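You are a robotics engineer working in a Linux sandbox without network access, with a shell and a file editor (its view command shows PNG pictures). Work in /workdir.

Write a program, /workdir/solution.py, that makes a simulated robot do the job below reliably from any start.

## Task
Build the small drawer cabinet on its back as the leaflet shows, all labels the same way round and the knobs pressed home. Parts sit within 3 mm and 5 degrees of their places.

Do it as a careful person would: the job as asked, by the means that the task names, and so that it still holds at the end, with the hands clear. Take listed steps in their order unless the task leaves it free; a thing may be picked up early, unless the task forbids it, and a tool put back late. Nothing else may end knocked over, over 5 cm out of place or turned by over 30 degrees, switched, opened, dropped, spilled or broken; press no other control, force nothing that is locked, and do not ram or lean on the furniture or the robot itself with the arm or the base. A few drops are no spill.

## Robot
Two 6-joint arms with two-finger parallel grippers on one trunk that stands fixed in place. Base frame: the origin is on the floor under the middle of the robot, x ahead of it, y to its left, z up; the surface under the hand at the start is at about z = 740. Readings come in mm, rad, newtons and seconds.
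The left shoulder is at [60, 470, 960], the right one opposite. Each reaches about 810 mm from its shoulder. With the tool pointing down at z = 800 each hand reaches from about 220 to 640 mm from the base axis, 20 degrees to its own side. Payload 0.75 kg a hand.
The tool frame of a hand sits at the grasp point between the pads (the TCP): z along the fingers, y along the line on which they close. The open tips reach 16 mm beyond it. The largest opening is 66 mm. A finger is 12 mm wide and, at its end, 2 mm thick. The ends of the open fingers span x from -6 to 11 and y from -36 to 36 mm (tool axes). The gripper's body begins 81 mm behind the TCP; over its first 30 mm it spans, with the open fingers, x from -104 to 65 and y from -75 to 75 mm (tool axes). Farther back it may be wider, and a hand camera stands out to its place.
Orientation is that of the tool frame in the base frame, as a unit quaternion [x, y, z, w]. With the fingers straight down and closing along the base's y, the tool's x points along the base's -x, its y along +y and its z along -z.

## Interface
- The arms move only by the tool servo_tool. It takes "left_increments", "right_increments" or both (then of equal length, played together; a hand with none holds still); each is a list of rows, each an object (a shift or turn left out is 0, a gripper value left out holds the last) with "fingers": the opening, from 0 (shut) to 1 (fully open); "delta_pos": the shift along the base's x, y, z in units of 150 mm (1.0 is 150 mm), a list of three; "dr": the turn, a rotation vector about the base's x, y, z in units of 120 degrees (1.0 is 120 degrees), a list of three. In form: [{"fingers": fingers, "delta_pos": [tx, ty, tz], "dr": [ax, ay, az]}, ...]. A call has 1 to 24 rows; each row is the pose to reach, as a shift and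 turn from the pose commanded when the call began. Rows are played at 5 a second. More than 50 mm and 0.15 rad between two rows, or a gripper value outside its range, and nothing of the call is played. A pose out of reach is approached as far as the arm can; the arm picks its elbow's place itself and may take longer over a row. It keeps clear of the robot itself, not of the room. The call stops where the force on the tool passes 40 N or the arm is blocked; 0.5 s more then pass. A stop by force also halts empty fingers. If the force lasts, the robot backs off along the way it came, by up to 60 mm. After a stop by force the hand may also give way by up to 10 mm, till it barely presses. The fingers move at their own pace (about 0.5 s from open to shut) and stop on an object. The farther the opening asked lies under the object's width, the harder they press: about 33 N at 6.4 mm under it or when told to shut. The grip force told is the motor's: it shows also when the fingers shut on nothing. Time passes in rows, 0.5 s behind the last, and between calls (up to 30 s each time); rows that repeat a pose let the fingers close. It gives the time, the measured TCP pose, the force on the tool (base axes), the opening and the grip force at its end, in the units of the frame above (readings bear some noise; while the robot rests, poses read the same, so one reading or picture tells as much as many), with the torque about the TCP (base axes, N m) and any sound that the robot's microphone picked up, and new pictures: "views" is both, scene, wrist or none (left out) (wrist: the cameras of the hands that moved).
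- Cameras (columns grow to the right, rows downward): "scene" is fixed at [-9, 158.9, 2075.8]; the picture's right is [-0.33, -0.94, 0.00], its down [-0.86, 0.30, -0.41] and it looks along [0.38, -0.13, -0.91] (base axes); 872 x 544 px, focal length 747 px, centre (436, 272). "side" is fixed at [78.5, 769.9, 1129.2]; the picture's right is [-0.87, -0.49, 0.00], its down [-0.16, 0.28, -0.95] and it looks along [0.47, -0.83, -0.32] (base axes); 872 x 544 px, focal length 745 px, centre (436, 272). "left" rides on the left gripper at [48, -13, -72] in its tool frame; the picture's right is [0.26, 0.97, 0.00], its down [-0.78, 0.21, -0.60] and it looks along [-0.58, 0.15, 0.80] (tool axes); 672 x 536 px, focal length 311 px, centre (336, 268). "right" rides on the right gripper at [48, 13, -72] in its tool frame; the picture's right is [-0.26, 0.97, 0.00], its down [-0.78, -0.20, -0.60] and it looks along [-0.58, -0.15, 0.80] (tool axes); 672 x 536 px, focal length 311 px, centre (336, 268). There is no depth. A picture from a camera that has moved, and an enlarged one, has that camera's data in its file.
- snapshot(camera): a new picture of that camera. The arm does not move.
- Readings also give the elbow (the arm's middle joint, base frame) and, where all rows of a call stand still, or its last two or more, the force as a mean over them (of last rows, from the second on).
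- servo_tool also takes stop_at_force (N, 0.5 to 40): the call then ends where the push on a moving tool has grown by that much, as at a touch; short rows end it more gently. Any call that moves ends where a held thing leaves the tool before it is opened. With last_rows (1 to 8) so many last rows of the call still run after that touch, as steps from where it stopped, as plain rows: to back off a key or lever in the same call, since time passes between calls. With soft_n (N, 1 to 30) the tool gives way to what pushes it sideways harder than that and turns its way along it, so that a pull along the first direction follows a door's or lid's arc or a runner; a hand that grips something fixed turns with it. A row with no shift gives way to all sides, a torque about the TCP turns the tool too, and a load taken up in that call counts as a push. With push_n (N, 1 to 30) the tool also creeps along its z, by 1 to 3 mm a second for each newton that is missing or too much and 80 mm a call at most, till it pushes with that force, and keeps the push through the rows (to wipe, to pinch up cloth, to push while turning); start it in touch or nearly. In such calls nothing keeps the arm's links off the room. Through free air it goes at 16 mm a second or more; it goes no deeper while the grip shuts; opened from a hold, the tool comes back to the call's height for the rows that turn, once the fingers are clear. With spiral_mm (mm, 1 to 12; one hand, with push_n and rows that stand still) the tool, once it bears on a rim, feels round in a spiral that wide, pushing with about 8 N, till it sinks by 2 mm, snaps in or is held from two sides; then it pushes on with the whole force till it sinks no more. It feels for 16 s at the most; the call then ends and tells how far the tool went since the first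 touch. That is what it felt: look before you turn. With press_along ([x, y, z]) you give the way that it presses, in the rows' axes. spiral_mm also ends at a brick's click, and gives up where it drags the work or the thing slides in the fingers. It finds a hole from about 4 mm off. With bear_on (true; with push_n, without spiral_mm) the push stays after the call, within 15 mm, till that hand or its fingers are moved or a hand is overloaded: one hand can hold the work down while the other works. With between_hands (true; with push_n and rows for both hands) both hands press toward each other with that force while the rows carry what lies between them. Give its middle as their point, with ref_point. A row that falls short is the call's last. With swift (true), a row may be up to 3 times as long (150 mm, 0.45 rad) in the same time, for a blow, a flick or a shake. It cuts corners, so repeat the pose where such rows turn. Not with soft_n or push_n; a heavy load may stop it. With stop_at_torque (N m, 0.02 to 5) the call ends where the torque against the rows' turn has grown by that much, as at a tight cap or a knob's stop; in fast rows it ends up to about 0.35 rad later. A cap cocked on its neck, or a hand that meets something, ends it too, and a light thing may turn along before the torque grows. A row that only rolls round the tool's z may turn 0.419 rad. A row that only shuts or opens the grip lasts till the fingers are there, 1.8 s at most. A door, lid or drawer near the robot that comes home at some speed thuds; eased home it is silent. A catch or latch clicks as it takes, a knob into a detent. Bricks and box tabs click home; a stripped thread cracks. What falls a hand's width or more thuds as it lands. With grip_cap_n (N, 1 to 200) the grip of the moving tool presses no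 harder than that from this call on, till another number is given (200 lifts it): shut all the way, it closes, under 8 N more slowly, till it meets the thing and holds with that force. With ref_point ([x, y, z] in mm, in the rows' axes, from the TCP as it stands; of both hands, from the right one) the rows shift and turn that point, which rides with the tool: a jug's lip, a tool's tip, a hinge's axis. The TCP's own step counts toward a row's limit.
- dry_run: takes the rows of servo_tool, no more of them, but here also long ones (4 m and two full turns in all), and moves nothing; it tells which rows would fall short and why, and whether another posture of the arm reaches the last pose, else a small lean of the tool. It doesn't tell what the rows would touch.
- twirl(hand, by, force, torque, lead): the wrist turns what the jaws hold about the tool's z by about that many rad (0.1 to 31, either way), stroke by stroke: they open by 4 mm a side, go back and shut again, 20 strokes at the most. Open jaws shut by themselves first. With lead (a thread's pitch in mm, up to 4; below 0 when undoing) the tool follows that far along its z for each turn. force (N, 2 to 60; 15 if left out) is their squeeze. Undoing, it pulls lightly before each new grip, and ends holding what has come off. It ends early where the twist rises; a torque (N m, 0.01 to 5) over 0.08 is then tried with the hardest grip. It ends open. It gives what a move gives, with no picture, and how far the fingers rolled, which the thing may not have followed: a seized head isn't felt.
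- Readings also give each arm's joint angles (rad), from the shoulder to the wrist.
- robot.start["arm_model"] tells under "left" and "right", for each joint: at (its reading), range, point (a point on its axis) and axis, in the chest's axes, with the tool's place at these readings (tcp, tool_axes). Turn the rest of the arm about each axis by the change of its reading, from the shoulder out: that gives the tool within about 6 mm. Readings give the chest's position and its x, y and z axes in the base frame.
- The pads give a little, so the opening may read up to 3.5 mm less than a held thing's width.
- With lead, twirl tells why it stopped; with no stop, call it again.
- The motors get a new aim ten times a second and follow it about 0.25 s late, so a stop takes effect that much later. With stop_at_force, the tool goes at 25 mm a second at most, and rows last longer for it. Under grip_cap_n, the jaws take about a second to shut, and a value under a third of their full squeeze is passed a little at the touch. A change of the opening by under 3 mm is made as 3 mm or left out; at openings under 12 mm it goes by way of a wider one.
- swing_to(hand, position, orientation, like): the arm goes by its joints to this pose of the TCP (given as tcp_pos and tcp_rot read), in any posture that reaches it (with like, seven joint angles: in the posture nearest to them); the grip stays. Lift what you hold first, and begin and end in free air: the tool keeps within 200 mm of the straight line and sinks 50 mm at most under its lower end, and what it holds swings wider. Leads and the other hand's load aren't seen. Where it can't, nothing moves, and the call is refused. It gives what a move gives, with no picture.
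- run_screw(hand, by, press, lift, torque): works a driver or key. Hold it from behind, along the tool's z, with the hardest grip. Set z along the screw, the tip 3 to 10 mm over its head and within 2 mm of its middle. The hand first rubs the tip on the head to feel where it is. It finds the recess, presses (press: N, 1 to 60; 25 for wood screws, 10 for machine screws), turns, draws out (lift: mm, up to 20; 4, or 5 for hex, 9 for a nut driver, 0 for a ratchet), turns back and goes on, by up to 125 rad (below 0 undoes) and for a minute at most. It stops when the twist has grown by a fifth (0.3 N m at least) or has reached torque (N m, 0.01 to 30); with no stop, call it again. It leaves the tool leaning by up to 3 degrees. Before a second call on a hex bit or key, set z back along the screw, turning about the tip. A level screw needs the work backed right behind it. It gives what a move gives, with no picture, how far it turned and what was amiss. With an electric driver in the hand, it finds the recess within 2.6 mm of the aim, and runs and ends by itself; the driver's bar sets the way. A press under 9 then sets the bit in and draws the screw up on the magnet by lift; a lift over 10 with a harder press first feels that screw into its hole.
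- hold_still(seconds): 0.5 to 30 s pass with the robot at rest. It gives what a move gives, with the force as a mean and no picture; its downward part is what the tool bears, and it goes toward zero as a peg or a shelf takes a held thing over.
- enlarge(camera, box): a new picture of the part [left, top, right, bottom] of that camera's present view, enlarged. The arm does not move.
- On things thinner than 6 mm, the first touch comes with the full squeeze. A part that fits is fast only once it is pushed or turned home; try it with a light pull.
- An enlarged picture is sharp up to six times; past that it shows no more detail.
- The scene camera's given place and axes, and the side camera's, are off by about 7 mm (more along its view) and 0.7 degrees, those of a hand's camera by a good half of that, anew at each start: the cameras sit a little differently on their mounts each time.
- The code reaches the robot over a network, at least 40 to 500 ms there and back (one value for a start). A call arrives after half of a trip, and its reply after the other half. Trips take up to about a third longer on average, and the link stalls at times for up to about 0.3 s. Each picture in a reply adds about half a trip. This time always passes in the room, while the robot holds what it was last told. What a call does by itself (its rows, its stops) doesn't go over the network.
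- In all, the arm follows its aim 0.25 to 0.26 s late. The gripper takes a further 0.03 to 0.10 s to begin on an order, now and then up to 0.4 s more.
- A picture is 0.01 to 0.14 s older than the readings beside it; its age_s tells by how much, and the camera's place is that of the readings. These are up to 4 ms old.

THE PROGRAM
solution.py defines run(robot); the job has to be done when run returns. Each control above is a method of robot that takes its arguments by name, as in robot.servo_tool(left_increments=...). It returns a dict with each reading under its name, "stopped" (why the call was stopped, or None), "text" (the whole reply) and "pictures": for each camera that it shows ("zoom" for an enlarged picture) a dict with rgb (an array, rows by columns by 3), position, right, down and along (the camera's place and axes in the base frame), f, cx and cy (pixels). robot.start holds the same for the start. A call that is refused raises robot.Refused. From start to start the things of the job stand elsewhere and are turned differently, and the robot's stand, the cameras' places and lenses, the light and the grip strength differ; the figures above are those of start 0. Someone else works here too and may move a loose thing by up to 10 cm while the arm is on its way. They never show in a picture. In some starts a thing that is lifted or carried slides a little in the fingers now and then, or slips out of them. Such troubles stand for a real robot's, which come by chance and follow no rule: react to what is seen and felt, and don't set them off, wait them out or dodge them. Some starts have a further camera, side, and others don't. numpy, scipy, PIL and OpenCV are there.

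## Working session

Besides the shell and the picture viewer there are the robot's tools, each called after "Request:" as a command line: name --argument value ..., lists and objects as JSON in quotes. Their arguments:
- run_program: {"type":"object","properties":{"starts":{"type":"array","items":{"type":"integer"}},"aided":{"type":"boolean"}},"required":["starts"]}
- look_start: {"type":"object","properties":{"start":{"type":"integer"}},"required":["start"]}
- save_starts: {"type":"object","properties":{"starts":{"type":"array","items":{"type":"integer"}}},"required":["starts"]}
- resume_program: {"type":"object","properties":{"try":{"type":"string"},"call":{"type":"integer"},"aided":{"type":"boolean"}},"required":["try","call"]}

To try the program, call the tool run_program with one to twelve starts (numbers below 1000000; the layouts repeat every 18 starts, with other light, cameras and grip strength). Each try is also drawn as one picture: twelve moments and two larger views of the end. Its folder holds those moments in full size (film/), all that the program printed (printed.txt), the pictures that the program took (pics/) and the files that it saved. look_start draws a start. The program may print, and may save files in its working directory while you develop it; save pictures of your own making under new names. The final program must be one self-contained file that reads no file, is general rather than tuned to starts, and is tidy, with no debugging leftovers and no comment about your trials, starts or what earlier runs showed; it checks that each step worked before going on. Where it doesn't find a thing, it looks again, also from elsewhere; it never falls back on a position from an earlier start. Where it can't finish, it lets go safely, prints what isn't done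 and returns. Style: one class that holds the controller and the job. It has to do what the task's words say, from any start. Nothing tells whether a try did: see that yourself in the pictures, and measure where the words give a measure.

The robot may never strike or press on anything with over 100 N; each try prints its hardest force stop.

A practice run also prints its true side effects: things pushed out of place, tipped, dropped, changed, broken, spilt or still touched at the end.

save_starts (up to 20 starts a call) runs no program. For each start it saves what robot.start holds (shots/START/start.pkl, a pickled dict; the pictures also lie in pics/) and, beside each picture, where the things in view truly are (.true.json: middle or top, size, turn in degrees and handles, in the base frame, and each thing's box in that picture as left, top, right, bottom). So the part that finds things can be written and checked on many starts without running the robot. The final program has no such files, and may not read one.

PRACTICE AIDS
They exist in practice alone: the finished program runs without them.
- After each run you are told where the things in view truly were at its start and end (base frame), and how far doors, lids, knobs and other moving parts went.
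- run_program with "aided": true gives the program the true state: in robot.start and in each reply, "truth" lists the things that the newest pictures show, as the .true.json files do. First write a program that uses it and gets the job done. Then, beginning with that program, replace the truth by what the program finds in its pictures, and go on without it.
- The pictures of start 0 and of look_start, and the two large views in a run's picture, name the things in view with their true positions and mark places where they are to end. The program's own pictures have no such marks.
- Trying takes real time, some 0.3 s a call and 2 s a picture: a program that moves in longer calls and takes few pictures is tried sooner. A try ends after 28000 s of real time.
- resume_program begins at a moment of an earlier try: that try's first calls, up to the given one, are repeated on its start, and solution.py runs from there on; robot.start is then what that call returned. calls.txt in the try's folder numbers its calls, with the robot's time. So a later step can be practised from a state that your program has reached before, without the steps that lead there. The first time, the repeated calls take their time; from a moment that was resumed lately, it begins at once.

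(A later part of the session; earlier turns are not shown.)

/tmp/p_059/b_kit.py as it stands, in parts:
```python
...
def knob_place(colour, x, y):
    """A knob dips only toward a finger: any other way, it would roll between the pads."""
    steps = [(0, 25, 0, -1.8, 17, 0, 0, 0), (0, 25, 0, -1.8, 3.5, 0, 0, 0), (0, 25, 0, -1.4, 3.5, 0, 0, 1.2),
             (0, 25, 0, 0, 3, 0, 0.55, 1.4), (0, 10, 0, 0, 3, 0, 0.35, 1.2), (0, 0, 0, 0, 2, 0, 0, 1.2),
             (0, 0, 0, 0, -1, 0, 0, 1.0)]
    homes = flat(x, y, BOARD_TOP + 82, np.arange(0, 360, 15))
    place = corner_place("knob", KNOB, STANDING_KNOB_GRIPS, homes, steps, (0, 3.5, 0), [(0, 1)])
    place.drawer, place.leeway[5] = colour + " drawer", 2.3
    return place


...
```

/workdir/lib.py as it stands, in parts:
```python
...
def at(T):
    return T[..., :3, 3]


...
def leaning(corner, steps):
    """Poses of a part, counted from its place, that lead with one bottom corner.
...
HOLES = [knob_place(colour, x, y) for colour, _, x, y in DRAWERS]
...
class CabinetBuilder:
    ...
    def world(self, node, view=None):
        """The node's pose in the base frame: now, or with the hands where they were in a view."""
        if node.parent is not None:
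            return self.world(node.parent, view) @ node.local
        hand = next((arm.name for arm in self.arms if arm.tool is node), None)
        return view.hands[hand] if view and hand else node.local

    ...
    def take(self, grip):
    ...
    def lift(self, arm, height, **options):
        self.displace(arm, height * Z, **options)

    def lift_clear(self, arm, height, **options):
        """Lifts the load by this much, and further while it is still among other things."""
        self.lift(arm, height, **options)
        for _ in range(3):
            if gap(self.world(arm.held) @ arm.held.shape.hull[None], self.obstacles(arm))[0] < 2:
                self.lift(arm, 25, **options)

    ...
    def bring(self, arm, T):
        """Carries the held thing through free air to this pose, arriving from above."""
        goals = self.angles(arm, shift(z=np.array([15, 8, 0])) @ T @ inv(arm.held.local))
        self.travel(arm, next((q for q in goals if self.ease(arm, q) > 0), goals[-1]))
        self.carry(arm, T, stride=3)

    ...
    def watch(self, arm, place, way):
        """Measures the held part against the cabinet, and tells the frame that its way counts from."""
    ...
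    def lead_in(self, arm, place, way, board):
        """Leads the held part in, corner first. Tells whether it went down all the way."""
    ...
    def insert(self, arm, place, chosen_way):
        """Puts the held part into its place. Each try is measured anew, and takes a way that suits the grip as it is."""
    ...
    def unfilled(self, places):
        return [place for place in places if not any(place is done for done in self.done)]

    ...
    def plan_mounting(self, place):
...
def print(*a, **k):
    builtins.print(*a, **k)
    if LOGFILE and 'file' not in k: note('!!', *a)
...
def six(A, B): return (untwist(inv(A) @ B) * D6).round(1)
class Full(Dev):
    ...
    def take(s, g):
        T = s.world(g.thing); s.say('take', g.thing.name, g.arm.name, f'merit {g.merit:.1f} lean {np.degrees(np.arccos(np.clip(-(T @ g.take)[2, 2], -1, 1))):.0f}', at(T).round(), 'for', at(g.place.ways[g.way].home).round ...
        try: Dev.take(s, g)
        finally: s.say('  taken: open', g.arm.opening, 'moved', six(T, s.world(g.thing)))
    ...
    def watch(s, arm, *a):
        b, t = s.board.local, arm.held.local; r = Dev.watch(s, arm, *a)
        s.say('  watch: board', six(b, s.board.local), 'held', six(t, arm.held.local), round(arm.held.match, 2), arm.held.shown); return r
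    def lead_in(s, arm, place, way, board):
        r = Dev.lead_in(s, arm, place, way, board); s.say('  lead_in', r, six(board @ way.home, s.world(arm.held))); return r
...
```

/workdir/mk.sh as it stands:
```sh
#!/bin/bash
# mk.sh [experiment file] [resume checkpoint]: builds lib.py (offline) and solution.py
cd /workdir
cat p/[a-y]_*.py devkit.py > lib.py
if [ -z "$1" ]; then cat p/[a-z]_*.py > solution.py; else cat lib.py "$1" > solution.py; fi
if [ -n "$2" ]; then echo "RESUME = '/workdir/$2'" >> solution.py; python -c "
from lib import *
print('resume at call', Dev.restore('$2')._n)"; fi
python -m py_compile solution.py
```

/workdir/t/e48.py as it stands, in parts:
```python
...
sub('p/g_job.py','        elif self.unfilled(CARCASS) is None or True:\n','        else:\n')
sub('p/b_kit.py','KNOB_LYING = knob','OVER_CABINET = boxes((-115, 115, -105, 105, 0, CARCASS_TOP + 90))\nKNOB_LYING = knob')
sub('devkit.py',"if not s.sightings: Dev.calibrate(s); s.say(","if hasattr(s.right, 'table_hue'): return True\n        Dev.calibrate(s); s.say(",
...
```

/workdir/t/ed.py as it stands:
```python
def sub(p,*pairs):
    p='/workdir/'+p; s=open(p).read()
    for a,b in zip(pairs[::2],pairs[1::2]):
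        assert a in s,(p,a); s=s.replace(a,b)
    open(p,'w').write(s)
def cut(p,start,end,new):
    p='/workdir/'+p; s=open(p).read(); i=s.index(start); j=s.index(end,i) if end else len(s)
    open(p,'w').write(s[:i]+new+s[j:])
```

```bash
cd /workdir && cat devkit.py; cat x/e25.py; cat x/full.py; cat t/led.py
```

```text
# ============================================================================ DEV ONLY
import pickle, time, os, traceback, glob
np.set_printoptions(precision=2, suppress=True, linewidth=200)
LOGFILE = None
def note(*a):
    if LOGFILE:
        with open(LOGFILE, 'a') as f: print(*a, file=f)
    else: print(*a, flush=True)
class Spy:
    def __init__(s, robot, n=0):
        s.r, s.start, s.Refused, s.n, s.log, s.truth, s.clock = robot, robot.start, robot.Refused, n, [], {}, 0
        s.note(robot.start)
    def note(s, r):
        s.clock = r.get('clock', s.clock)
        if r.get('truth'): s.truth = r['truth']
    def __getattr__(s, name):
        def call(**kw):
            try: r = getattr(s.r, name)(**kw)
            except s.Refused as e: note(f'[{s.n}] REFUSED', name, str(e)[:200]); s.log.append(dict(n=s.n, name=name, refused=str(e), pics={})); raise
            s.n += 1; s.note(r)
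            s.log.append(dict(n=s.n, name=name, r={k: v for k, v in r.items() if k not in ('pictures', 'arm_model')},
                              pics={c: {k: v for k, v in p.items() if k != 'rgb'} for c, p in r.get('pictures', {}).items()}))
            if r.get('stopped'): note(f'[{s.n}] STOPPED', r['stopped'])
            for line in r['text'].split('\n'):
                if line.strip() and line.split(':')[0] not in r and 'picture' not in line and 'truth' not in line and not r.get('stopped'): note(f'[{s.n}] text:', line[:200])
            return r
        return call
def strip(v):
    d = dict(vars(v)); d.pop('smooth', None); d['rgb'] = cv2.imencode('.png', d['rgb'])[1]; d['local'] = d['local'] if d['parent'] is None else d['parent'].local @ d['local']; d['parent'] = None; return d
def unstrip(d):
    v = Record(**d); v.rgb = cv2.imdecode(d['rgb'], 1); v.smooth = cv2.GaussianBlur(v.rgb.astype(np.float32), (0, 0), 0.7); return v
def montage(name, ims, nc=2, sc=1.0):
    ims = [cv2.resize(i, None, fx=sc, fy=sc, interpolation=cv2.INTER_AREA) if sc != 1 else i for i in ims]
    h = max(i.shape[0] for i in ims); w = max(i.shape[1] for i in ims); W = np.zeros((h * ((len(ims) + nc - 1) // nc), w * nc, 3), np.uint8)
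    for k, i in enumerate(ims): W[(k // nc) * h:(k // nc) * h + i.shape[0], (k % nc) * w:(k % nc) * w + i.shape[1]] = i
    cv2.imwrite(name, W[..., ::-1])
SHAPES = {k: v for k, v in list(globals().items()) if isinstance(v, Record) and hasattr(v, 'hull')}
class Pk(pickle.Pickler):
    def persistent_id(s, o):
        for k, v in SHAPES.items():
            if o is v: return ('shape', k)
        for k, v in enumerate(PLACES):
            if o is v: return ('place', k)
    def reducer_override(s, o):
        return NotImplemented
class Upk(pickle.Unpickler):
    def persistent_load(s, p): return (SHAPES if p[0] == 'shape' else PLACES)[p[1]]
import builtins
def print(*a, **k):
    builtins.print(*a, **k)
    if LOGFILE and 'file' not in k: note('!!', *a)
class Dev(CabinetBuilder):
    def say(s, *a): note(f'[{s.robot.n} t={s.robot.clock:.0f}]', *a)
    def play(s, arm, path, *a, **k):
        q0=arm.q; r=CabinetBuilder.play(s, arm, path, *a, **k)
        if s.robot.log: s.robot.log[-1]['m']=dict(arm=arm.name,sent=arm.sent,read=arm.q-arm.offsets,q0=q0-arm.offsets,slack=arm.slack,aim=arm.aim-arm.offsets,held=bool(arm.held))
        return r
    def checkpoint(s, name, **extra):
        d = {k: v for k, v in vars(s).items() if k != 'robot'}; d['_n'] = s.robot.n; d['_x'] = extra; d['_truth'] = s.robot.truth
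        with open(f'ck_{name}.pkl', 'wb') as f: Pk(f).dump(d)
    @classmethod
    def restore(cls, path, robot=None):
        s = cls.__new__(cls); s.__dict__.update(Upk(open(path, 'rb')).load())
        s.robot = Spy(robot, s._n) if robot else Record(n=0, clock=0, Refused=KeyError)
        if not (abs(s.room - WALL).max((1, 2)) < 1).any(): s.room = np.concatenate([s.room, WALL])
        s.doubted = getattr(s, "doubted", np.zeros(3)); s.moves = getattr(s, "moves", Counter()); s.botched = getattr(s, "botched", None); s.last_grip = getattr(s, "last_grip", None)
        for t in s.things:
            if t.parent is s.board and not hasattr(t, 'place'): t.place = s.done[0]
        return s
    def draw(s, view, things=None, scale=1, screens=False):
        im = cv2.resize(view.rgb, None, fx=scale, fy=scale, interpolation=cv2.INTER_CUBIC)
        things = s.things if things is None else things
        solid = np.concatenate([s.world(t, view) @ t.shape.solid for t in list(s.things) + list(things)] + [view.screens])
        for t in things:
            e = s.edge_samples(view, t, solid, 3)
            if e:
                ok = (abs(e.place[:, 3]) < 1.3) & (e.weight[:, 3] > 0)
                for p, o in zip(s.project(view.lens, s.world(view), e.points), ok):
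                    cv2.circle(im, tuple(int(((c + .5) * scale - .5) * 16) for c in p), 14, (255, 0, 255) if o else (0, 255, 255), -1, cv2.LINE_AA, 4)
        if screens:
            for box in apply(inv(s.world(view)) @ view.screens, CUBE):
                if box[:, 2].min() > 3:
                    p = box @ view.lens.T; cv2.polylines(im, [cv2.convexHull((p[:, :2] / p[:, 2:] * scale).astype(np.int32))], True, (255, 128, 0), 1)
        return im
D6 = np.array([1, 1, 1, 57.3, 57.3, 57.3])
def six(A, B): return (untwist(inv(A) @ B) * D6).round(1)
class Full(Dev):
    """The job with a log line for each step and a checkpoint before each."""
    HOOK = None
    def ck(s, name):
        if not s.HOOK: s.checkpoint(f'{s.robot.n:04d}'); s.say('CK', name)
    def calibrate(s):
        if hasattr(s.right, 'table_hue'): return True
        Dev.calibrate(s); s.say('calibrated', len(s.sightings), [a.tips_sighting is not None for a in s.arms], at(s.board.local).round(), heading(s.board.local[:3, 0]).round()); s.ck('cal'); return True
    def survey(s):
        if s.table_edge is None: Dev.survey(s); s.tell()
        return True
    def survey_loose(s): Dev.survey_loose(s); s.tell()
    def tell(s): s.say('loose:', *[f"{t.name[:3]}({t.local[0,3]:.0f},{t.local[1,3]:.0f},{t.local[2,2]:.1f})" for t in s.loose('drawer', 'knob')])
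    def place_board(s):
        if s.done: return True
        s.ck('board'); r = Dev.place_board(s); s.say('board', r, at(s.board.local).round(), heading(s.board.local[:3, 0]).round(), 'site', at(s.site).round(), heading(s.site[:3, 0]).round()); return r
    def mount_one(s, places):
        if not all(any(p is q for q in s.done) for p in places) and not any(a.held for a in s.arms): s.ck(f'{len(s.done)} done')
        return Dev.mount_one(s, places)
    def take(s, g):
        T = s.world(g.thing); s.say('take', g.thing.name, g.arm.name, f'merit {g.merit:.1f} lean {np.degrees(np.arccos(np.clip(-(T @ g.take)[2, 2], -1, 1))):.0f}', at(T).round(), 'for', at(g.place.ways[g.way].home).round() if hasattr(g, 'place') else '-')
        try: Dev.take(s, g)
        finally: s.say('  taken: open', g.arm.opening, 'moved', six(T, s.world(g.thing)))
    def refit(s, view, t):
        T = t.local; r = Dev.refit(s, view, t); s.say('  refit', t.shape.kind, r, round(t.match, 2), six(T, t.local)); return r
    def examine_knob(s, T):
        r = Dev.examine_knob(s, T); k = s.things[-1]; s.say('  knob?', at(T).round(), r, *([at(k.local).round(), 'tilt', tilt(k.local).round(), 'heading', heading(k.local[:3, 2]).round()] if r else [])); return r
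    def set_down(s, arm, T): s.say('set down', at(T).round(), T[:3, 2]); Dev.set_down(s, arm, T)
    def watch(s, arm, *a):
        b, t = s.board.local, arm.held.local; r = Dev.watch(s, arm, *a)
        s.say('  watch: board', six(b, s.board.local), 'held', six(t, arm.held.local), round(arm.held.match, 2), arm.held.shown); return r
    def lead_in(s, arm, place, way, board):
        r = Dev.lead_in(s, arm, place, way, board); s.say('  lead_in', r, six(board @ way.home, s.world(arm.held))); return r
    def latch_in(s, arm, way, board):
        r = Dev.latch_in(s, arm, way, board); s.say('  latch_in', r, six(board @ way.home, s.world(arm.held))); return r
    def misplacement(s, views, t):
        r = Dev.misplacement(s, views, t); s.say('  misplaced', round(r, 1), round(t.match, 2), t.shown, six(t.home, t.local)); return r
    def press_home(s, knob):
        r = Dev.press_home(s, knob); s.say('  press', s.snapped); return r
    def recover(s, n): s.ck('RECOVER'); Dev.recover(s, n)
    def find_panel(s, g):
        try: Dev.find_panel(s, g)
        finally: s.say('  find_panel', round(g.thing.match, 2), at(g.thing.local).round(), tilt(g.thing.local).round())
    def poise(s, spot, k):
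        b = s.board.local; arm, T = Dev.poise(s, spot, k); s.say('  pressing', at(T).round(), arm.name, 'lean', (180 - tilt(T)).round(), 'board', six(b, s.board.local)); return arm, T
    def press(s, spot, goal, *a): s.say('  press from', spot.round(1), 'to', goal.round(1)); return Dev.press(s, spot, goal, *a)
    def check_cabinet(s): s.ck('check'); return Dev.check_cabinet(s)
PLACES = CARCASS + CELLS + HOLES
class Replay:
    """Plays the replies of an earlier try back."""
    class Refused(Exception): pass
    def __init__(s, folder, n):
        log = pickle.load(open(folder + '/log.pkl', 'rb')); files = sorted(glob.glob(folder + '/pics/*.png'), key=lambda f: int(os.path.basename(f).split('_')[0]))
        for e in log[::-1]:
            for c in list(e['pics'])[::-1]: e['pics'][c]['file'] = files.pop()
        s.log, s.start = [e for e in log if e['n'] > n or e['n'] == n and 'refused' in e], {}
    def __getattr__(s, name):
        def call(**kw):
            if not s.log: raise EOFError
            e = s.log.pop(0); assert e['name'] == name, (e['n'], e['name'], name)
            if 'refused' in e: raise s.Refused(e['refused'])
            return dict(e['r'], pictures={c: dict(p, rgb=cv2.imread(p['file'])[..., ::-1].copy()) for c, p in e['pics'].items()})
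        return call
def replay(folder, n, cls=None):
    d = (cls or Full).restore(f'{folder}/ck_{n:04d}.pkl', Replay(folder, n)); d.HOOK = True; return d
def views_from(folder, d, a, b, name=None):
    """The views of calls a..b of a try, with d's calibration."""
    out, last, keep = [], None, d.robot
    for e in Replay(folder, 0).log:
        if 'refused' in e: continue
        if 'left_tcp_pos' in e['r']: last = e['r']
        for c, p in e['pics'].items():
            if a <= e['n'] <= b:
                d.read(last); pic = dict(p, rgb=cv2.imread(p['file'])[..., ::-1].copy())
                arm = min(d.arms, key=lambda x: norm(at(x.tool.local) - p['position']))
                d.robot = Record(snapshot=lambda camera: dict(pictures={camera: pic})); v = d.shoot(arm); v.n = e['n']
                if name in (None, arm.name): out.append(v)
    d.robot = keep
    return out
def run(robot):
    global LOGFILE
    LOGFILE = 'log.txt'
    d = Full.restore(RESUME, robot) if RESUME else Full(Spy(robot))
    try: experiment(d)
    except Exception: traceback.print_exc(limit=-3); d.say('FAILED'); d.checkpoint('fail')
    print('done', len(d.done), 'of 17; calls', d.robot.n, 'cpu', round(time.process_time()))
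    pickle.dump(d.robot.log, open('log.pkl', 'wb'))
RESUME = None
def experiment(d):
    place = d.unfilled(HOLES)[0]; plan = d.plan_mounting(place); arm = plan.arm
    d.take(plan); d.lift_clear(arm, 60); thing = arm.held; way = place.ways[plan.way]; base = place.steps.copy()
    for scale in 2, 2, 1, 2, 3, 3, 1, 2, 3, 2, 3, 1:
        place.steps = base.copy(); place.steps[3:-1, 7] *= scale
        d.bring(arm, d.board.local @ way.poses[0])
        board = d.watch(arm, place, way); d.lift(arm, 8, stride=3)
        try: ok = d.lead_in(arm, place, way, board)
        except Setback as e: print(scale, e); continue
        print(scale, ok, six(board @ way.home, d.world(thing))[:3])
        d.lift(arm, (at(board @ way.poses[0]) - at(d.world(thing)))[2], stride=4, free=False)
def experiment(d):
    d.build()
import sys; sys.path.insert(0,'/workdir')
from lib import *
class L(Full):
    def say(s,*a): pass
    def lead_in(s,arm,place,way,board):
        s.H=(arm,way,board); s.rows=[]
        r=Dev.lead_in(s,arm,place,way,board); s.H=None
        print(arm.held.name,arm.name,'OK' if r else 'FAIL','lean',(180-tilt(arm.tool.local)).round(),'grip',at(inv(arm.held.local)).round(), 'home',at(way.home).round(),'corner',way.corner, 'at',at(board@way.home).round())
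        print('\n'.join(s.rows)); s.count+=1
        if s.count>=s.want: raise EOFError
        return r
    def read(s,reply):
        Dev.read(s,reply)
        if getattr(s,'H',None):
            arm,way,board=s.H; home=board@way.home
            def c(T): return np.r_[(apply(inv(home)@T,way.corner)[0]-way.corner).round(1), six(home,T)[3:]]
            T=reply.get('truth') or []; tr=''
            b=next((t for t in T if 'board' in t['name']),None); w=s.world(arm.held); mid=apply(w,arm.held.shape.size*Z/2)[0]
            if b:
                t=min(T,key=lambda t:norm(np.array(t['centre'])-mid)); B=flat(*b['centre'][:2],740,b['yaw']+180*(np.cos(np.radians(b['yaw']-heading(board[:3,0])))<0))
                tr=f"err {(apply(inv(B@way.home),np.array(t['centre']))[0]-apply(inv(home),mid)[0]).round(1)} tilt {t['tilt']} board {b['centre'][:2]} {b['yaw']}"
            s.rows.append(f"  {s.robot.n} aim {c(s.tool_at(arm,arm.aim)@arm.held.local)} is {c(w)} {tr}")
        return reply
f,n,want=sys.argv[1],int(sys.argv[2]),int(sys.argv[3])
folder='/workdir/runs/'+f
ck=max(int(os.path.basename(c)[3:7]) for c in glob.glob(folder+'/ck_0???.pkl') if int(os.path.basename(c)[3:7])<n)
d=replay(folder,ck,L); d.count=0; d.want=want
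try: d.build()
except EOFError: pass
```

```bash
cd /workdir && cat p/d_see.py; ls runs/060_start24 | head -30; cat runs/060_start24/printed.txt | tail -50
```

```text
    # ------------------------------------------------------------------------ pictures

    @staticmethod
    def camera_pose(picture):
        axes = np.column_stack([picture["right"], picture["down"], picture["along"]])
        return pose(spin(unspin(axes)), picture["position"])

    @staticmethod
    def lens(picture):
        return np.array([[picture["f"], 0, picture["cx"] - 0.5], [0, picture["f"], picture["cy"] - 0.5], [0, 0, 1]])

    @staticmethod
    def project(lens, camera, points):
        rays = apply(inv(camera), points) @ lens.T
        return rays[..., :2] / np.maximum(rays[..., 2:], 1.0)

    def shoot(self, arm, points=None):
        """A view from the arm's camera, enlarged around these points if any are given."""
        share = 1.0
        if points is not None:
            pixels = np.clip(self.project(arm.lens, arm.tool.local @ arm.mount, points), 0, arm.frame)
            share = max(((np.ptp(pixels, axis=0) + 30) / arm.frame).max(), 0.25)
        if share < 0.85:
            size = arm.frame * share
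            corner = np.clip((pixels.min(0) + pixels.max(0) - size) / 2, 0, arm.frame - size)
            box = np.r_[corner, corner + size].astype(int).tolist()
            picture = self.robot.enlarge(camera=arm.name, box=box)["pictures"]["zoom"]
        else:
            picture = self.robot.snapshot(camera=arm.name)["pictures"][arm.name]
        told = self.inverse(arm, self.camera_pose(picture) @ inv(arm.told_mount))
        arm.q = told + arm.offsets
        arm.tool.local = self.tool_at(arm, arm.q)
        lens = self.lens(picture)
        zoom = lens[0, 0] / arm.lens[0, 0]
        rgb = np.asarray(picture["rgb"], np.uint8)
        arms = [np.delete(self.arm_boxes(arm, arm.q), -4, 0), self.arm_boxes(self.other(arm), self.other(arm).q)]
        return self.node(arm.tool.local @ arm.mount, arm=arm, rgb=rgb, lens=lens, zoom=zoom, told=told,
                         hands={a.name: a.tool.local for a in self.arms},
                         smooth=cv2.GaussianBlur(rgb.astype(np.float32), (0, 0), 0.7),
                         screens=grown(np.concatenate(arms), 1.0))

    def look(self, arm, points, azimuths=range(0, 360, 30), elevations=(55, 70, 85), distances=(220, 280),
             cost=None, share=0.8):
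        """Takes the hand's camera to where it sees most of these points, and returns its view."""
        centre = (points.min(0) + points.max(0)) / 2
        azimuth, elevation, distance, roll = grid(azimuths, elevations, distances, range(0, 360, 20))
        cameras = (flat(*centre, azimuth) @ turn(Y, 90 - elevation) @ shift(z=distance)
                   @ turn(X, 180) @ turn(Z, roll) @ turn(X, -19))
        qs = self.angles(arm, cameras @ inv(arm.mount))
        pixels = self.project(arm.lens, cameras, points)
        framed = ((pixels > 12) & (pixels < arm.frame - 12)).all(-1)
        costs = (abs(qs - arm.q) * (1, 1, 1, 0.5, 0.5, 0.25)).sum(1) if cost is None else cost(qs, cameras)
        costs = costs + 3 * (1 - framed.mean(1)) - 0.5 * self.ease(arm, qs)
        options = np.nonzero((self.ease(arm, qs) > 0.05) & (framed.mean(1) >= share))[0]
        options = options[np.argsort(costs[options])]
        solid = [self.world(t) @ t.shape.solid for t in self.things]
        solid.append(self.arm_boxes(self.other(arm), self.other(arm).q))
        ranked = []
        for some in np.array_split(options, len(options) // 50 + 1):
            if len(ranked) >= 25 or not len(some):
                break
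            for k in some[self.clearance(arm, qs[some]) > 20]:
                screens = np.concatenate(solid + [np.delete(self.arm_boxes(arm, qs[k]), -4, 0)])
                seen = (framed[k] & ~hidden(at(cameras[k]), points, screens)).mean()
                if seen >= share:
                    ranked.append((costs[k] - 3 * seen, k))
        for _, k in sorted(ranked)[:3]:
            path = self.route(arm, qs[k])
            if path is not None:
                self.travel(arm, qs[k], path)
                return self.shoot(arm)
        return None

    # ------------------------------------------------------------------------ fitting edges

    def edge_samples(self, view, thing, screens, width):
        """Searches the picture across each visible bit of the thing's edges."""
        camera, shape, T = self.world(view), thing.shape, self.world(thing, view)
        shape = knob_outline(at(inv(T) @ camera)) if shape is KNOB else shape
        points = apply(T, shape.points)
        pixels = self.project(view.lens, camera, points)
        keep = np.nonzero(((pixels > 3) & (pixels < np.array(view.rgb.shape[1::-1]) - 4)).all(1))[0]
        keep = keep[~hidden(at(camera), points[keep], screens)]
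        if not len(keep):
            return None
        points, pixels = points[keep], pixels[keep]
        along, bright = (self.project(view.lens, camera, points + 0.1 * d[keep] @ T[:3, :3].T) - pixels
                         for d in (shape.along, shape.bright))
        along /= norm(along)[:, None] + 1e-12
        across = along[:, ::-1] * (1, -1)
        sign = np.sign((bright * across).sum(1))[:, None]
        steps = np.arange(-width - 1, width + 2)
        profile = 0
        for aside in (-1.5, 0, 1.5):
            line = (pixels[:, None] + steps[:, None] * across[:, None] + aside * along[:, None]).astype(np.float32)
            profile = profile + cv2.remap(view.smooth, line, None, cv2.INTER_LINEAR, borderMode=cv2.BORDER_REPLICATE)
        slope = (profile[:, 2:] - profile[:, :-2]) / 6
        slope = np.where(sign != 0, np.maximum(slope.mean(2) * sign, 0), np.sqrt((slope ** 2).mean(2)))
        before, after = np.roll(slope, 1, 1), np.roll(slope, -1, 1)
        peak = (slope >= before) & (slope > after) & (slope > 2.5)
        peak[:, [0, -1]] = False
        place = steps[1:-1] + peak * 0.5 * (before - after) / np.minimum(before - 2 * slope + after, -1e-6)
        index = np.arange(2 * width + 1)
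        lower = np.maximum.accumulate(np.where(peak, index, -999), 1)
        upper = np.minimum.accumulate(np.where(peak, index, 999)[:, ::-1], 1)[:, ::-1]
        nearest = np.clip(np.where(index - lower <= upper - index, lower, upper), 0, 2 * width)
        local = apply(inv(camera), points)
        pull = np.c_[across, -(across * local[:, :2]).sum(1) / local[:, 2]] * view.lens[0, 0] / local[:, 2:]
        return Record(view=view, thing=thing, index=keep, points=points, pull=pull @ camera[:3, :3].T,
                      place=np.take_along_axis(place, nearest, 1),
                      weight=np.take_along_axis(peak * slope / (slope + 10), nearest, 1))

    def fit(self, views, things, free, rounds=NEAR, hiding=None):
        """Moves the free nodes, given with their freedoms, until the things' edges match the views.

        Leaves in each thing the share of its visible edges that match, and returns the information matrix.
        """
        priors = [node.local for node, _ in free]
        sigma = np.concatenate([s for _, s in free])
        stiffness = np.diag(sigma ** -2.0)
        everything = {id(t): t for t in [*(self.things if hiding is None else hiding), *things]}.values()
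        for thing in things:
            thing.match, thing.shown = 0.0, 0
        for width, guesses, spread, tolerances in rounds:
            found = []
            for view in views:
                screens = np.concatenate([self.world(t, view) @ t.shape.solid for t in everything] + [view.screens])
                found += [s for s in (self.edge_samples(view, t, screens, width) for t in things) if s]
            if not found:
                return stiffness
            J = np.vstack([np.hstack([
                (self.rides_on(s.thing, node) - self.rides_on(s.view, node))
                * np.hstack([s.pull @ T[:3, :3], np.cross(s.points - at(T), s.pull) @ T[:3, :3]])
                for node, T in ((n, self.world(n, s.view)) for n, _ in free)]) for s in found])
            place, weight = np.vstack([s.place for s in found]), np.vstack([s.weight for s in found])
            prior = np.concatenate([untwist(inv(node.local) @ p) for (node, _), p in zip(free, priors)])
            x = self.random.normal(size=(guesses, len(sigma))) * sigma * spread * (np.arange(guesses) > 0)[:, None]
            for tolerance in tolerances + (None,):
                moved = x @ J.T
                cell = np.arange(len(J)), np.clip(np.rint(moved).astype(int) + width, 0, 2 * width)
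                miss, strength = place[cell] - moved, weight[cell]
                if tolerance:
                    w = strength * np.maximum(0, 1 - (miss / tolerance) ** 2) ** 2 / (tolerance ** 2 / 4 + 0.25)
                    information = np.array([(J.T * row) @ J for row in w]) + stiffness
                    x = x + np.linalg.solve(information, ((w * miss) @ J + (prior - x) @ stiffness)[..., None])[..., 0]
            agreement = strength * np.maximum(0, 1 - (miss / tolerances[-1]) ** 2)
            best = (agreement.sum(1) - 0.5 * (((x - prior) / sigma) ** 2).sum(1)).argmax()
            for (node, _), six in zip(free, x[best].reshape(-1, 6)):
                node.local = node.local @ twist(six)
        owners = np.concatenate([[id(s.thing)] * len(s.points) for s in found])
        for thing in things:
            hits = agreement[best][owners == id(thing)] > 0.1
            thing.match, thing.shown = hits.sum() / max(len(hits), 1), len(hits)
        return information[best]

    def best_fit(self, views, thing, starts, enough):
        """Fits a thing from one start after the other (pose, freedom, rounds) till it matches well; keeps the best."""
        trials = []
        for thing.local, free, rounds in starts:
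            self.fit(views, [thing], [(thing, free)], rounds)
            trials.append((thing.match, thing.local))
            if thing.match > enough:
                break
        thing.match, thing.local = max(trials, key=lambda trial: trial[0])

    # ------------------------------------------------------------------------ searching

    def veiled(self, view, image, screens):
        """The image with what these boxes cover marked as unknown."""
        height, width = image.shape[:2]
        v, u = grid(np.arange(0, height, 4) + 1.5, np.arange(0, width, 4) + 1.5)
        camera = self.world(view)
        far = apply(camera, 900 * np.c_[u, v, np.ones(len(u))] @ np.linalg.inv(view.lens).T)
        mask = hidden(at(camera), far, screens).reshape(-(-height // 4), -1).repeat(4, 0).repeat(4, 1)
        mask = cv2.dilate(mask[:height, :width].astype(np.uint8), np.ones((5, 5), np.uint8))
        return np.where(mask, np.nan, image).astype(np.float32)

    def brightness(self, view, blur):
        red = cv2.GaussianBlur(view.smooth[..., 0], (0, 0), blur * view.zoom)
        return self.veiled(view, 2.5 * np.log(red + 10), view.screens)

    @staticmethod
    def hues(view):
        red, green, blue = np.log(np.moveaxis(view.smooth, -1, 0) + 5)
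        return np.dstack([red - green, blue - green, green])

    def tinted(self, views, name, things=(), blur=1.0):
        """For each view, where it shows this colour (0 to 1). What the robot or these things cover is unknown."""
        images = []
        for view in views:
            hues = self.hues(view) - view.arm.table_hue
            inside = [(np.minimum(hues - bounds[::2], bounds[1::2] - hues) / (0.06, 0.06, 0.15)).min(-1)
                      for bounds in np.array(TINTS[name], np.float32)]
            image = cv2.GaussianBlur(np.clip(np.max(inside, 0) + 0.5, 0, 1), (0, 0), blur)
            covers = [self.world(t, view) @ t.shape.hull for t in things]
            images.append(self.veiled(view, image, np.concatenate([view.screens] + covers)))
        return images

    def share(self, views, images, points):
        """For each point, the images' mean value, drawn toward zero where few views show it."""
        poses = pose(place=points)
        values = np.array([self.lookup(view, image, poses, np.zeros((1, 3)))[:, 0] for view, image in zip(views, images)])
        return np.nansum(values, 0) / (np.isfinite(values).sum(0) + 0.5)

    def lookup(self, view, image, poses, points):
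        """The image's values where the points of each pose appear."""
        if len(poses) > 8000:
            return np.vstack([self.lookup(view, image, poses[k:k + 8000], points) for k in range(0, len(poses), 8000)])
        cameras = (view.lens @ (inv(self.world(view)) @ poses)[:, :3]).astype(np.float32)
        rays = (cameras.reshape(-1, 4) @ np.c_[points, np.ones(len(points))].T.astype(np.float32))
        rays = rays.reshape(len(poses), 3, -1)
        depth = np.maximum(rays[:, 2], 1)
        return cv2.remap(image, rays[:, 0] / depth, rays[:, 1] / depth, cv2.INTER_NEAREST, borderValue=np.nan)

    def contrast(self, views, images, poses, pairs):
        """For each pose, how much brighter the first point of each pair is than the second (-1 to 1)."""
        total = np.zeros(len(poses))
        for view, image in zip(views, images):
            values = self.lookup(view, image, poses, pairs.reshape(-1, 3))
            total += np.nansum(np.clip(values[:, ::2] - values[:, 1::2], -1, 1), 1)
        return total / len(pairs) / len(views)

    def climb(self, score, T, sigma, rounds=7, count=200):
        """Improves a pose by random steps that shrink."""
        for k in range(rounds):
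            steps = self.random.normal(size=(count, 6)) * sigma * 0.7 ** k
            steps[0] = 0
            values = score(T @ twist(steps))
            T = T @ twist(steps[values.argmax()])
        return T, values.max()

    def peaks(self, score, poses, sigma, wanted, **options):
        """The best few distinct poses, improved, with their scores, best first."""
        values, found = score(poses), []
        for _ in range(wanted):
            best = poses[values.argmax()]
            values[(norm(at(poses) - at(best)) < 25) & (norm((poses - best)[:, :3, 0]) < 0.4)] = -np.inf
            found.append(self.climb(score, best, sigma, **options))
        return sorted(found, key=lambda f: -f[1])

calls.txt
ck_0620.pkl
film
film.png
log.pkl
log.txt
pics
printed.txt
solution.py
2 False [1.5 0.7 5. ]
2 True [-0.6 -0.4  1.3]
1 False [1.9 2.  6.6]
2 False [0.6 4.  6. ]
3 False [0.2 4.  5.9]
3 False [0.1 3.1 5.7]
1 True [1.3 0.1 1.2]
2 False [-0.2  2.4  5.6]
3 True [-0.4 -0.2  1.2]
2 True [0.4 0.3 1.3]
3 True [ 1.4 -0.4  1.6]
1 False [0.4 1.3 5.6]
done 13 of 17; calls 874 cpu 32
```

```bash
cd /workdir && cat > x/e26.py <<'EOF'
def experiment(d):
    place = d.unfilled(HOLES)[0]; plan = d.plan_mounting(place); arm = plan.arm
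    d.take(plan); d.lift_clear(arm, 60); thing = arm.held; way = place.ways[plan.way]
    head = [(0, 25, 0, -1.8, 17, 0, 0, 0), (0, 25, 0, -1.8, 3.5, 0, 0, 0), (0, 25, 0, -1.4, 3.5, 0, 0, 1.2)]
    tail = [(0, 0, 0, 0, 2, 0, 0, 1.2), (0, 0, 0, 0, -1, 0, 0, 1.0)]
    V = dict(A=[(0, 25, 0, 0, 3, 0, 0.55, 1.4), (0, 10, 0, 0, 3, 0, 0.0, 1.2)],
             B=[(0, 25, 0, 0, 3, 0, 0.25, 1.4), (0, 10, 0, 0, 3, 0, 0.1, 1.2)],
             C=[(0, 25, 0, 0, 3, 0, 0.55, 1.4), (0, 25, 0, 0, 3, 0, 0.1, 1.4)])
    for name in 'ABCABCABCABCABC':
        place.steps = np.array(head + V[name] + tail); way.poses = way.home @ leaning(way.corner, place.steps)
        d.bring(arm, d.board.local @ way.poses[0])
        board = d.watch(arm, place, way); d.lift(arm, 8, stride=3)
        n = d.robot.n
        try: ok = d.lead_in(arm, place, way, board)
        except Setback as e: print(name, e); continue
        print(name, n, ok, six(board @ way.home, d.world(thing))[:3])
        d.lift(arm, (at(board @ way.poses[0]) - at(d.world(thing)))[2], stride=4, free=False)
EOF
./mk.sh x/e26.py runs/059_start24/ck_0620.pkl
```

```text
resume at call 620
```

Request:
resume_program --try "059_start24" --call 620 --aided true

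```text
start 24: the program ran to its end; ended at 2213 s after 310 calls; force stops 0; side effects: chest knob red is still touched; picture: runs/061_start24/film.png
truly, at the start (base frame, mm): grooved back board middle [456.0, 1.0, 746.0], turned -3.0 degrees; housed side panel middle [488.0, 346.0, 796.0], turned 2.0 degrees; housed side panel middle [494.0, 202.0, 796.0], turned 2.0 degrees; slotted panel middle [492.0, 238.0, 792.0], turned 2.0 degrees; short upright middle [489.0, 310.0, 792.0], turned 2.0 degrees; plain panel middle [487.0, 382.0, 792.0], turned 2.0 degrees; plain panel middle [491.0, 274.0, 792.0], turned 2.0 degrees; plain panel middle [495.0, 166.0, 792.0], turned 2.0 degrees; red drawer box middle [636.0, -191.0, 784.0], turned -90.0 degrees; yellow drawer box middle [426.0, -181.0, 796.0], turned 34.0 degrees; green drawer box middle [443.0, -310.0, 796.0], turned -166.0 degrees; blue drawer box middle [546.0, -210.0, 796.0], turned 0.0 degrees; wide drawer box middle [579.0, -396.0, 796.0], turned -176.0 degrees; wooden knob middle [332.0, -195.0, 758.0], turned 90.0 degrees; wooden knob middle [332.0, -245.0, 758.0], turned 90.0 degrees; wooden knob middle [332.0, -295.0, 758.0], turned 90.0 degrees
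truly, at the end (base frame, mm): grooved back board middle [362.0, 18.0, 746.0], turned 79.0 degrees; housed side panel middle [343.0, -76.0, 792.0], turned -11.0 degrees; housed side panel middle [381.0, 111.0, 792.0], turned 169.0 degrees; slotted panel middle [388.0, 12.0, 796.0], turned -101.0 degrees; short upright middle [388.0, 12.0, 796.0], turned -11.0 degrees; plain panel middle [282.0, 33.0, 796.0], turned -101.0 degrees; plain panel middle [335.0, 23.0, 796.0], turned 79.0 degrees; plain panel middle [441.0, 1.0, 796.0], turned -101.0 degrees; red drawer box middle [424.0, 52.0, 796.0], turned -101.0 degrees; yellow drawer box middle [405.0, -40.0, 796.0], turned -101.0 degrees; green drawer box middle [371.0, 62.0, 796.0], turned -101.0 degrees; blue drawer box middle [352.0, -29.0, 796.0], turned -101.0 degrees; wide drawer box middle [309.0, 29.0, 796.0], turned -101.0 degrees; wooden knob middle [373.0, 62.0, 865.0], turned 164.0 degrees; wooden knob middle [309.0, 29.0, 846.0], turned -160.0 degrees; wooden knob middle [332.0, -296.0, 758.0], turned 90.0 degrees
A 637 False [1.2 0.  5.9]
B 658 True [ 0.8 -1.1  1.1]
C 678 True [ 2.1 -0.3  1.1]
A 699 True [ 1.  -0.6  1.1]
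B 718 False [1.2 1.5 6.1]
C 739 True [-0.9 -0.5  0.8]
A 760 True [ 1.9 -0.5  1.1]
B 779 True [-0.1 -0.4  1.6]
C 799 True [ 1.1 -0.4  0.9]
A 821 True [ 0.8 -0.6  0.4]
B 841 True [ 1.5 -1.4  1. ]
C 860 True [ 0.5 -0.2  1. ]
A 882 True [ 1.2 -1.4  1.3]
B 902 True [ 0.6 -1.4  0.5]
C 921 True [ 1.1 -0.8  1.4]
done 13 of 17; calls 930 cpu 34
```

```bash
cd /workdir && python - <<'EOF'
import sys; sys.path.insert(0,'t')
from ed import *
sub('p/b_kit.py', "(0, 25, 0, 0, 3, 0, 0.55, 1.4), (0, 10, 0, 0, 3, 0, 0.35, 1.2), (0, 0, 0, 0, 2, 0, 0, 1.2),", "(0, 25, 0, 0, 3, 0, 0.55, 1.4), (0, 25, 0, 0, 3, 0, 0.1, 1.4), (0, 0, 0, 0, 2, 0, 0, 1.2),")
EOF
grep -n "0, 25, 0, 0, 3" p/b_kit.py; ./mk.sh x/full.py; rm -rf /tmp/p_062; cp -r p /tmp/p_062
```

```text
315:             (0, 25, 0, 0, 3, 0, 0.55, 1.4), (0, 25, 0, 0, 3, 0, 0.1, 1.4), (0, 0, 0, 0, 2, 0, 0, 1.2),
```

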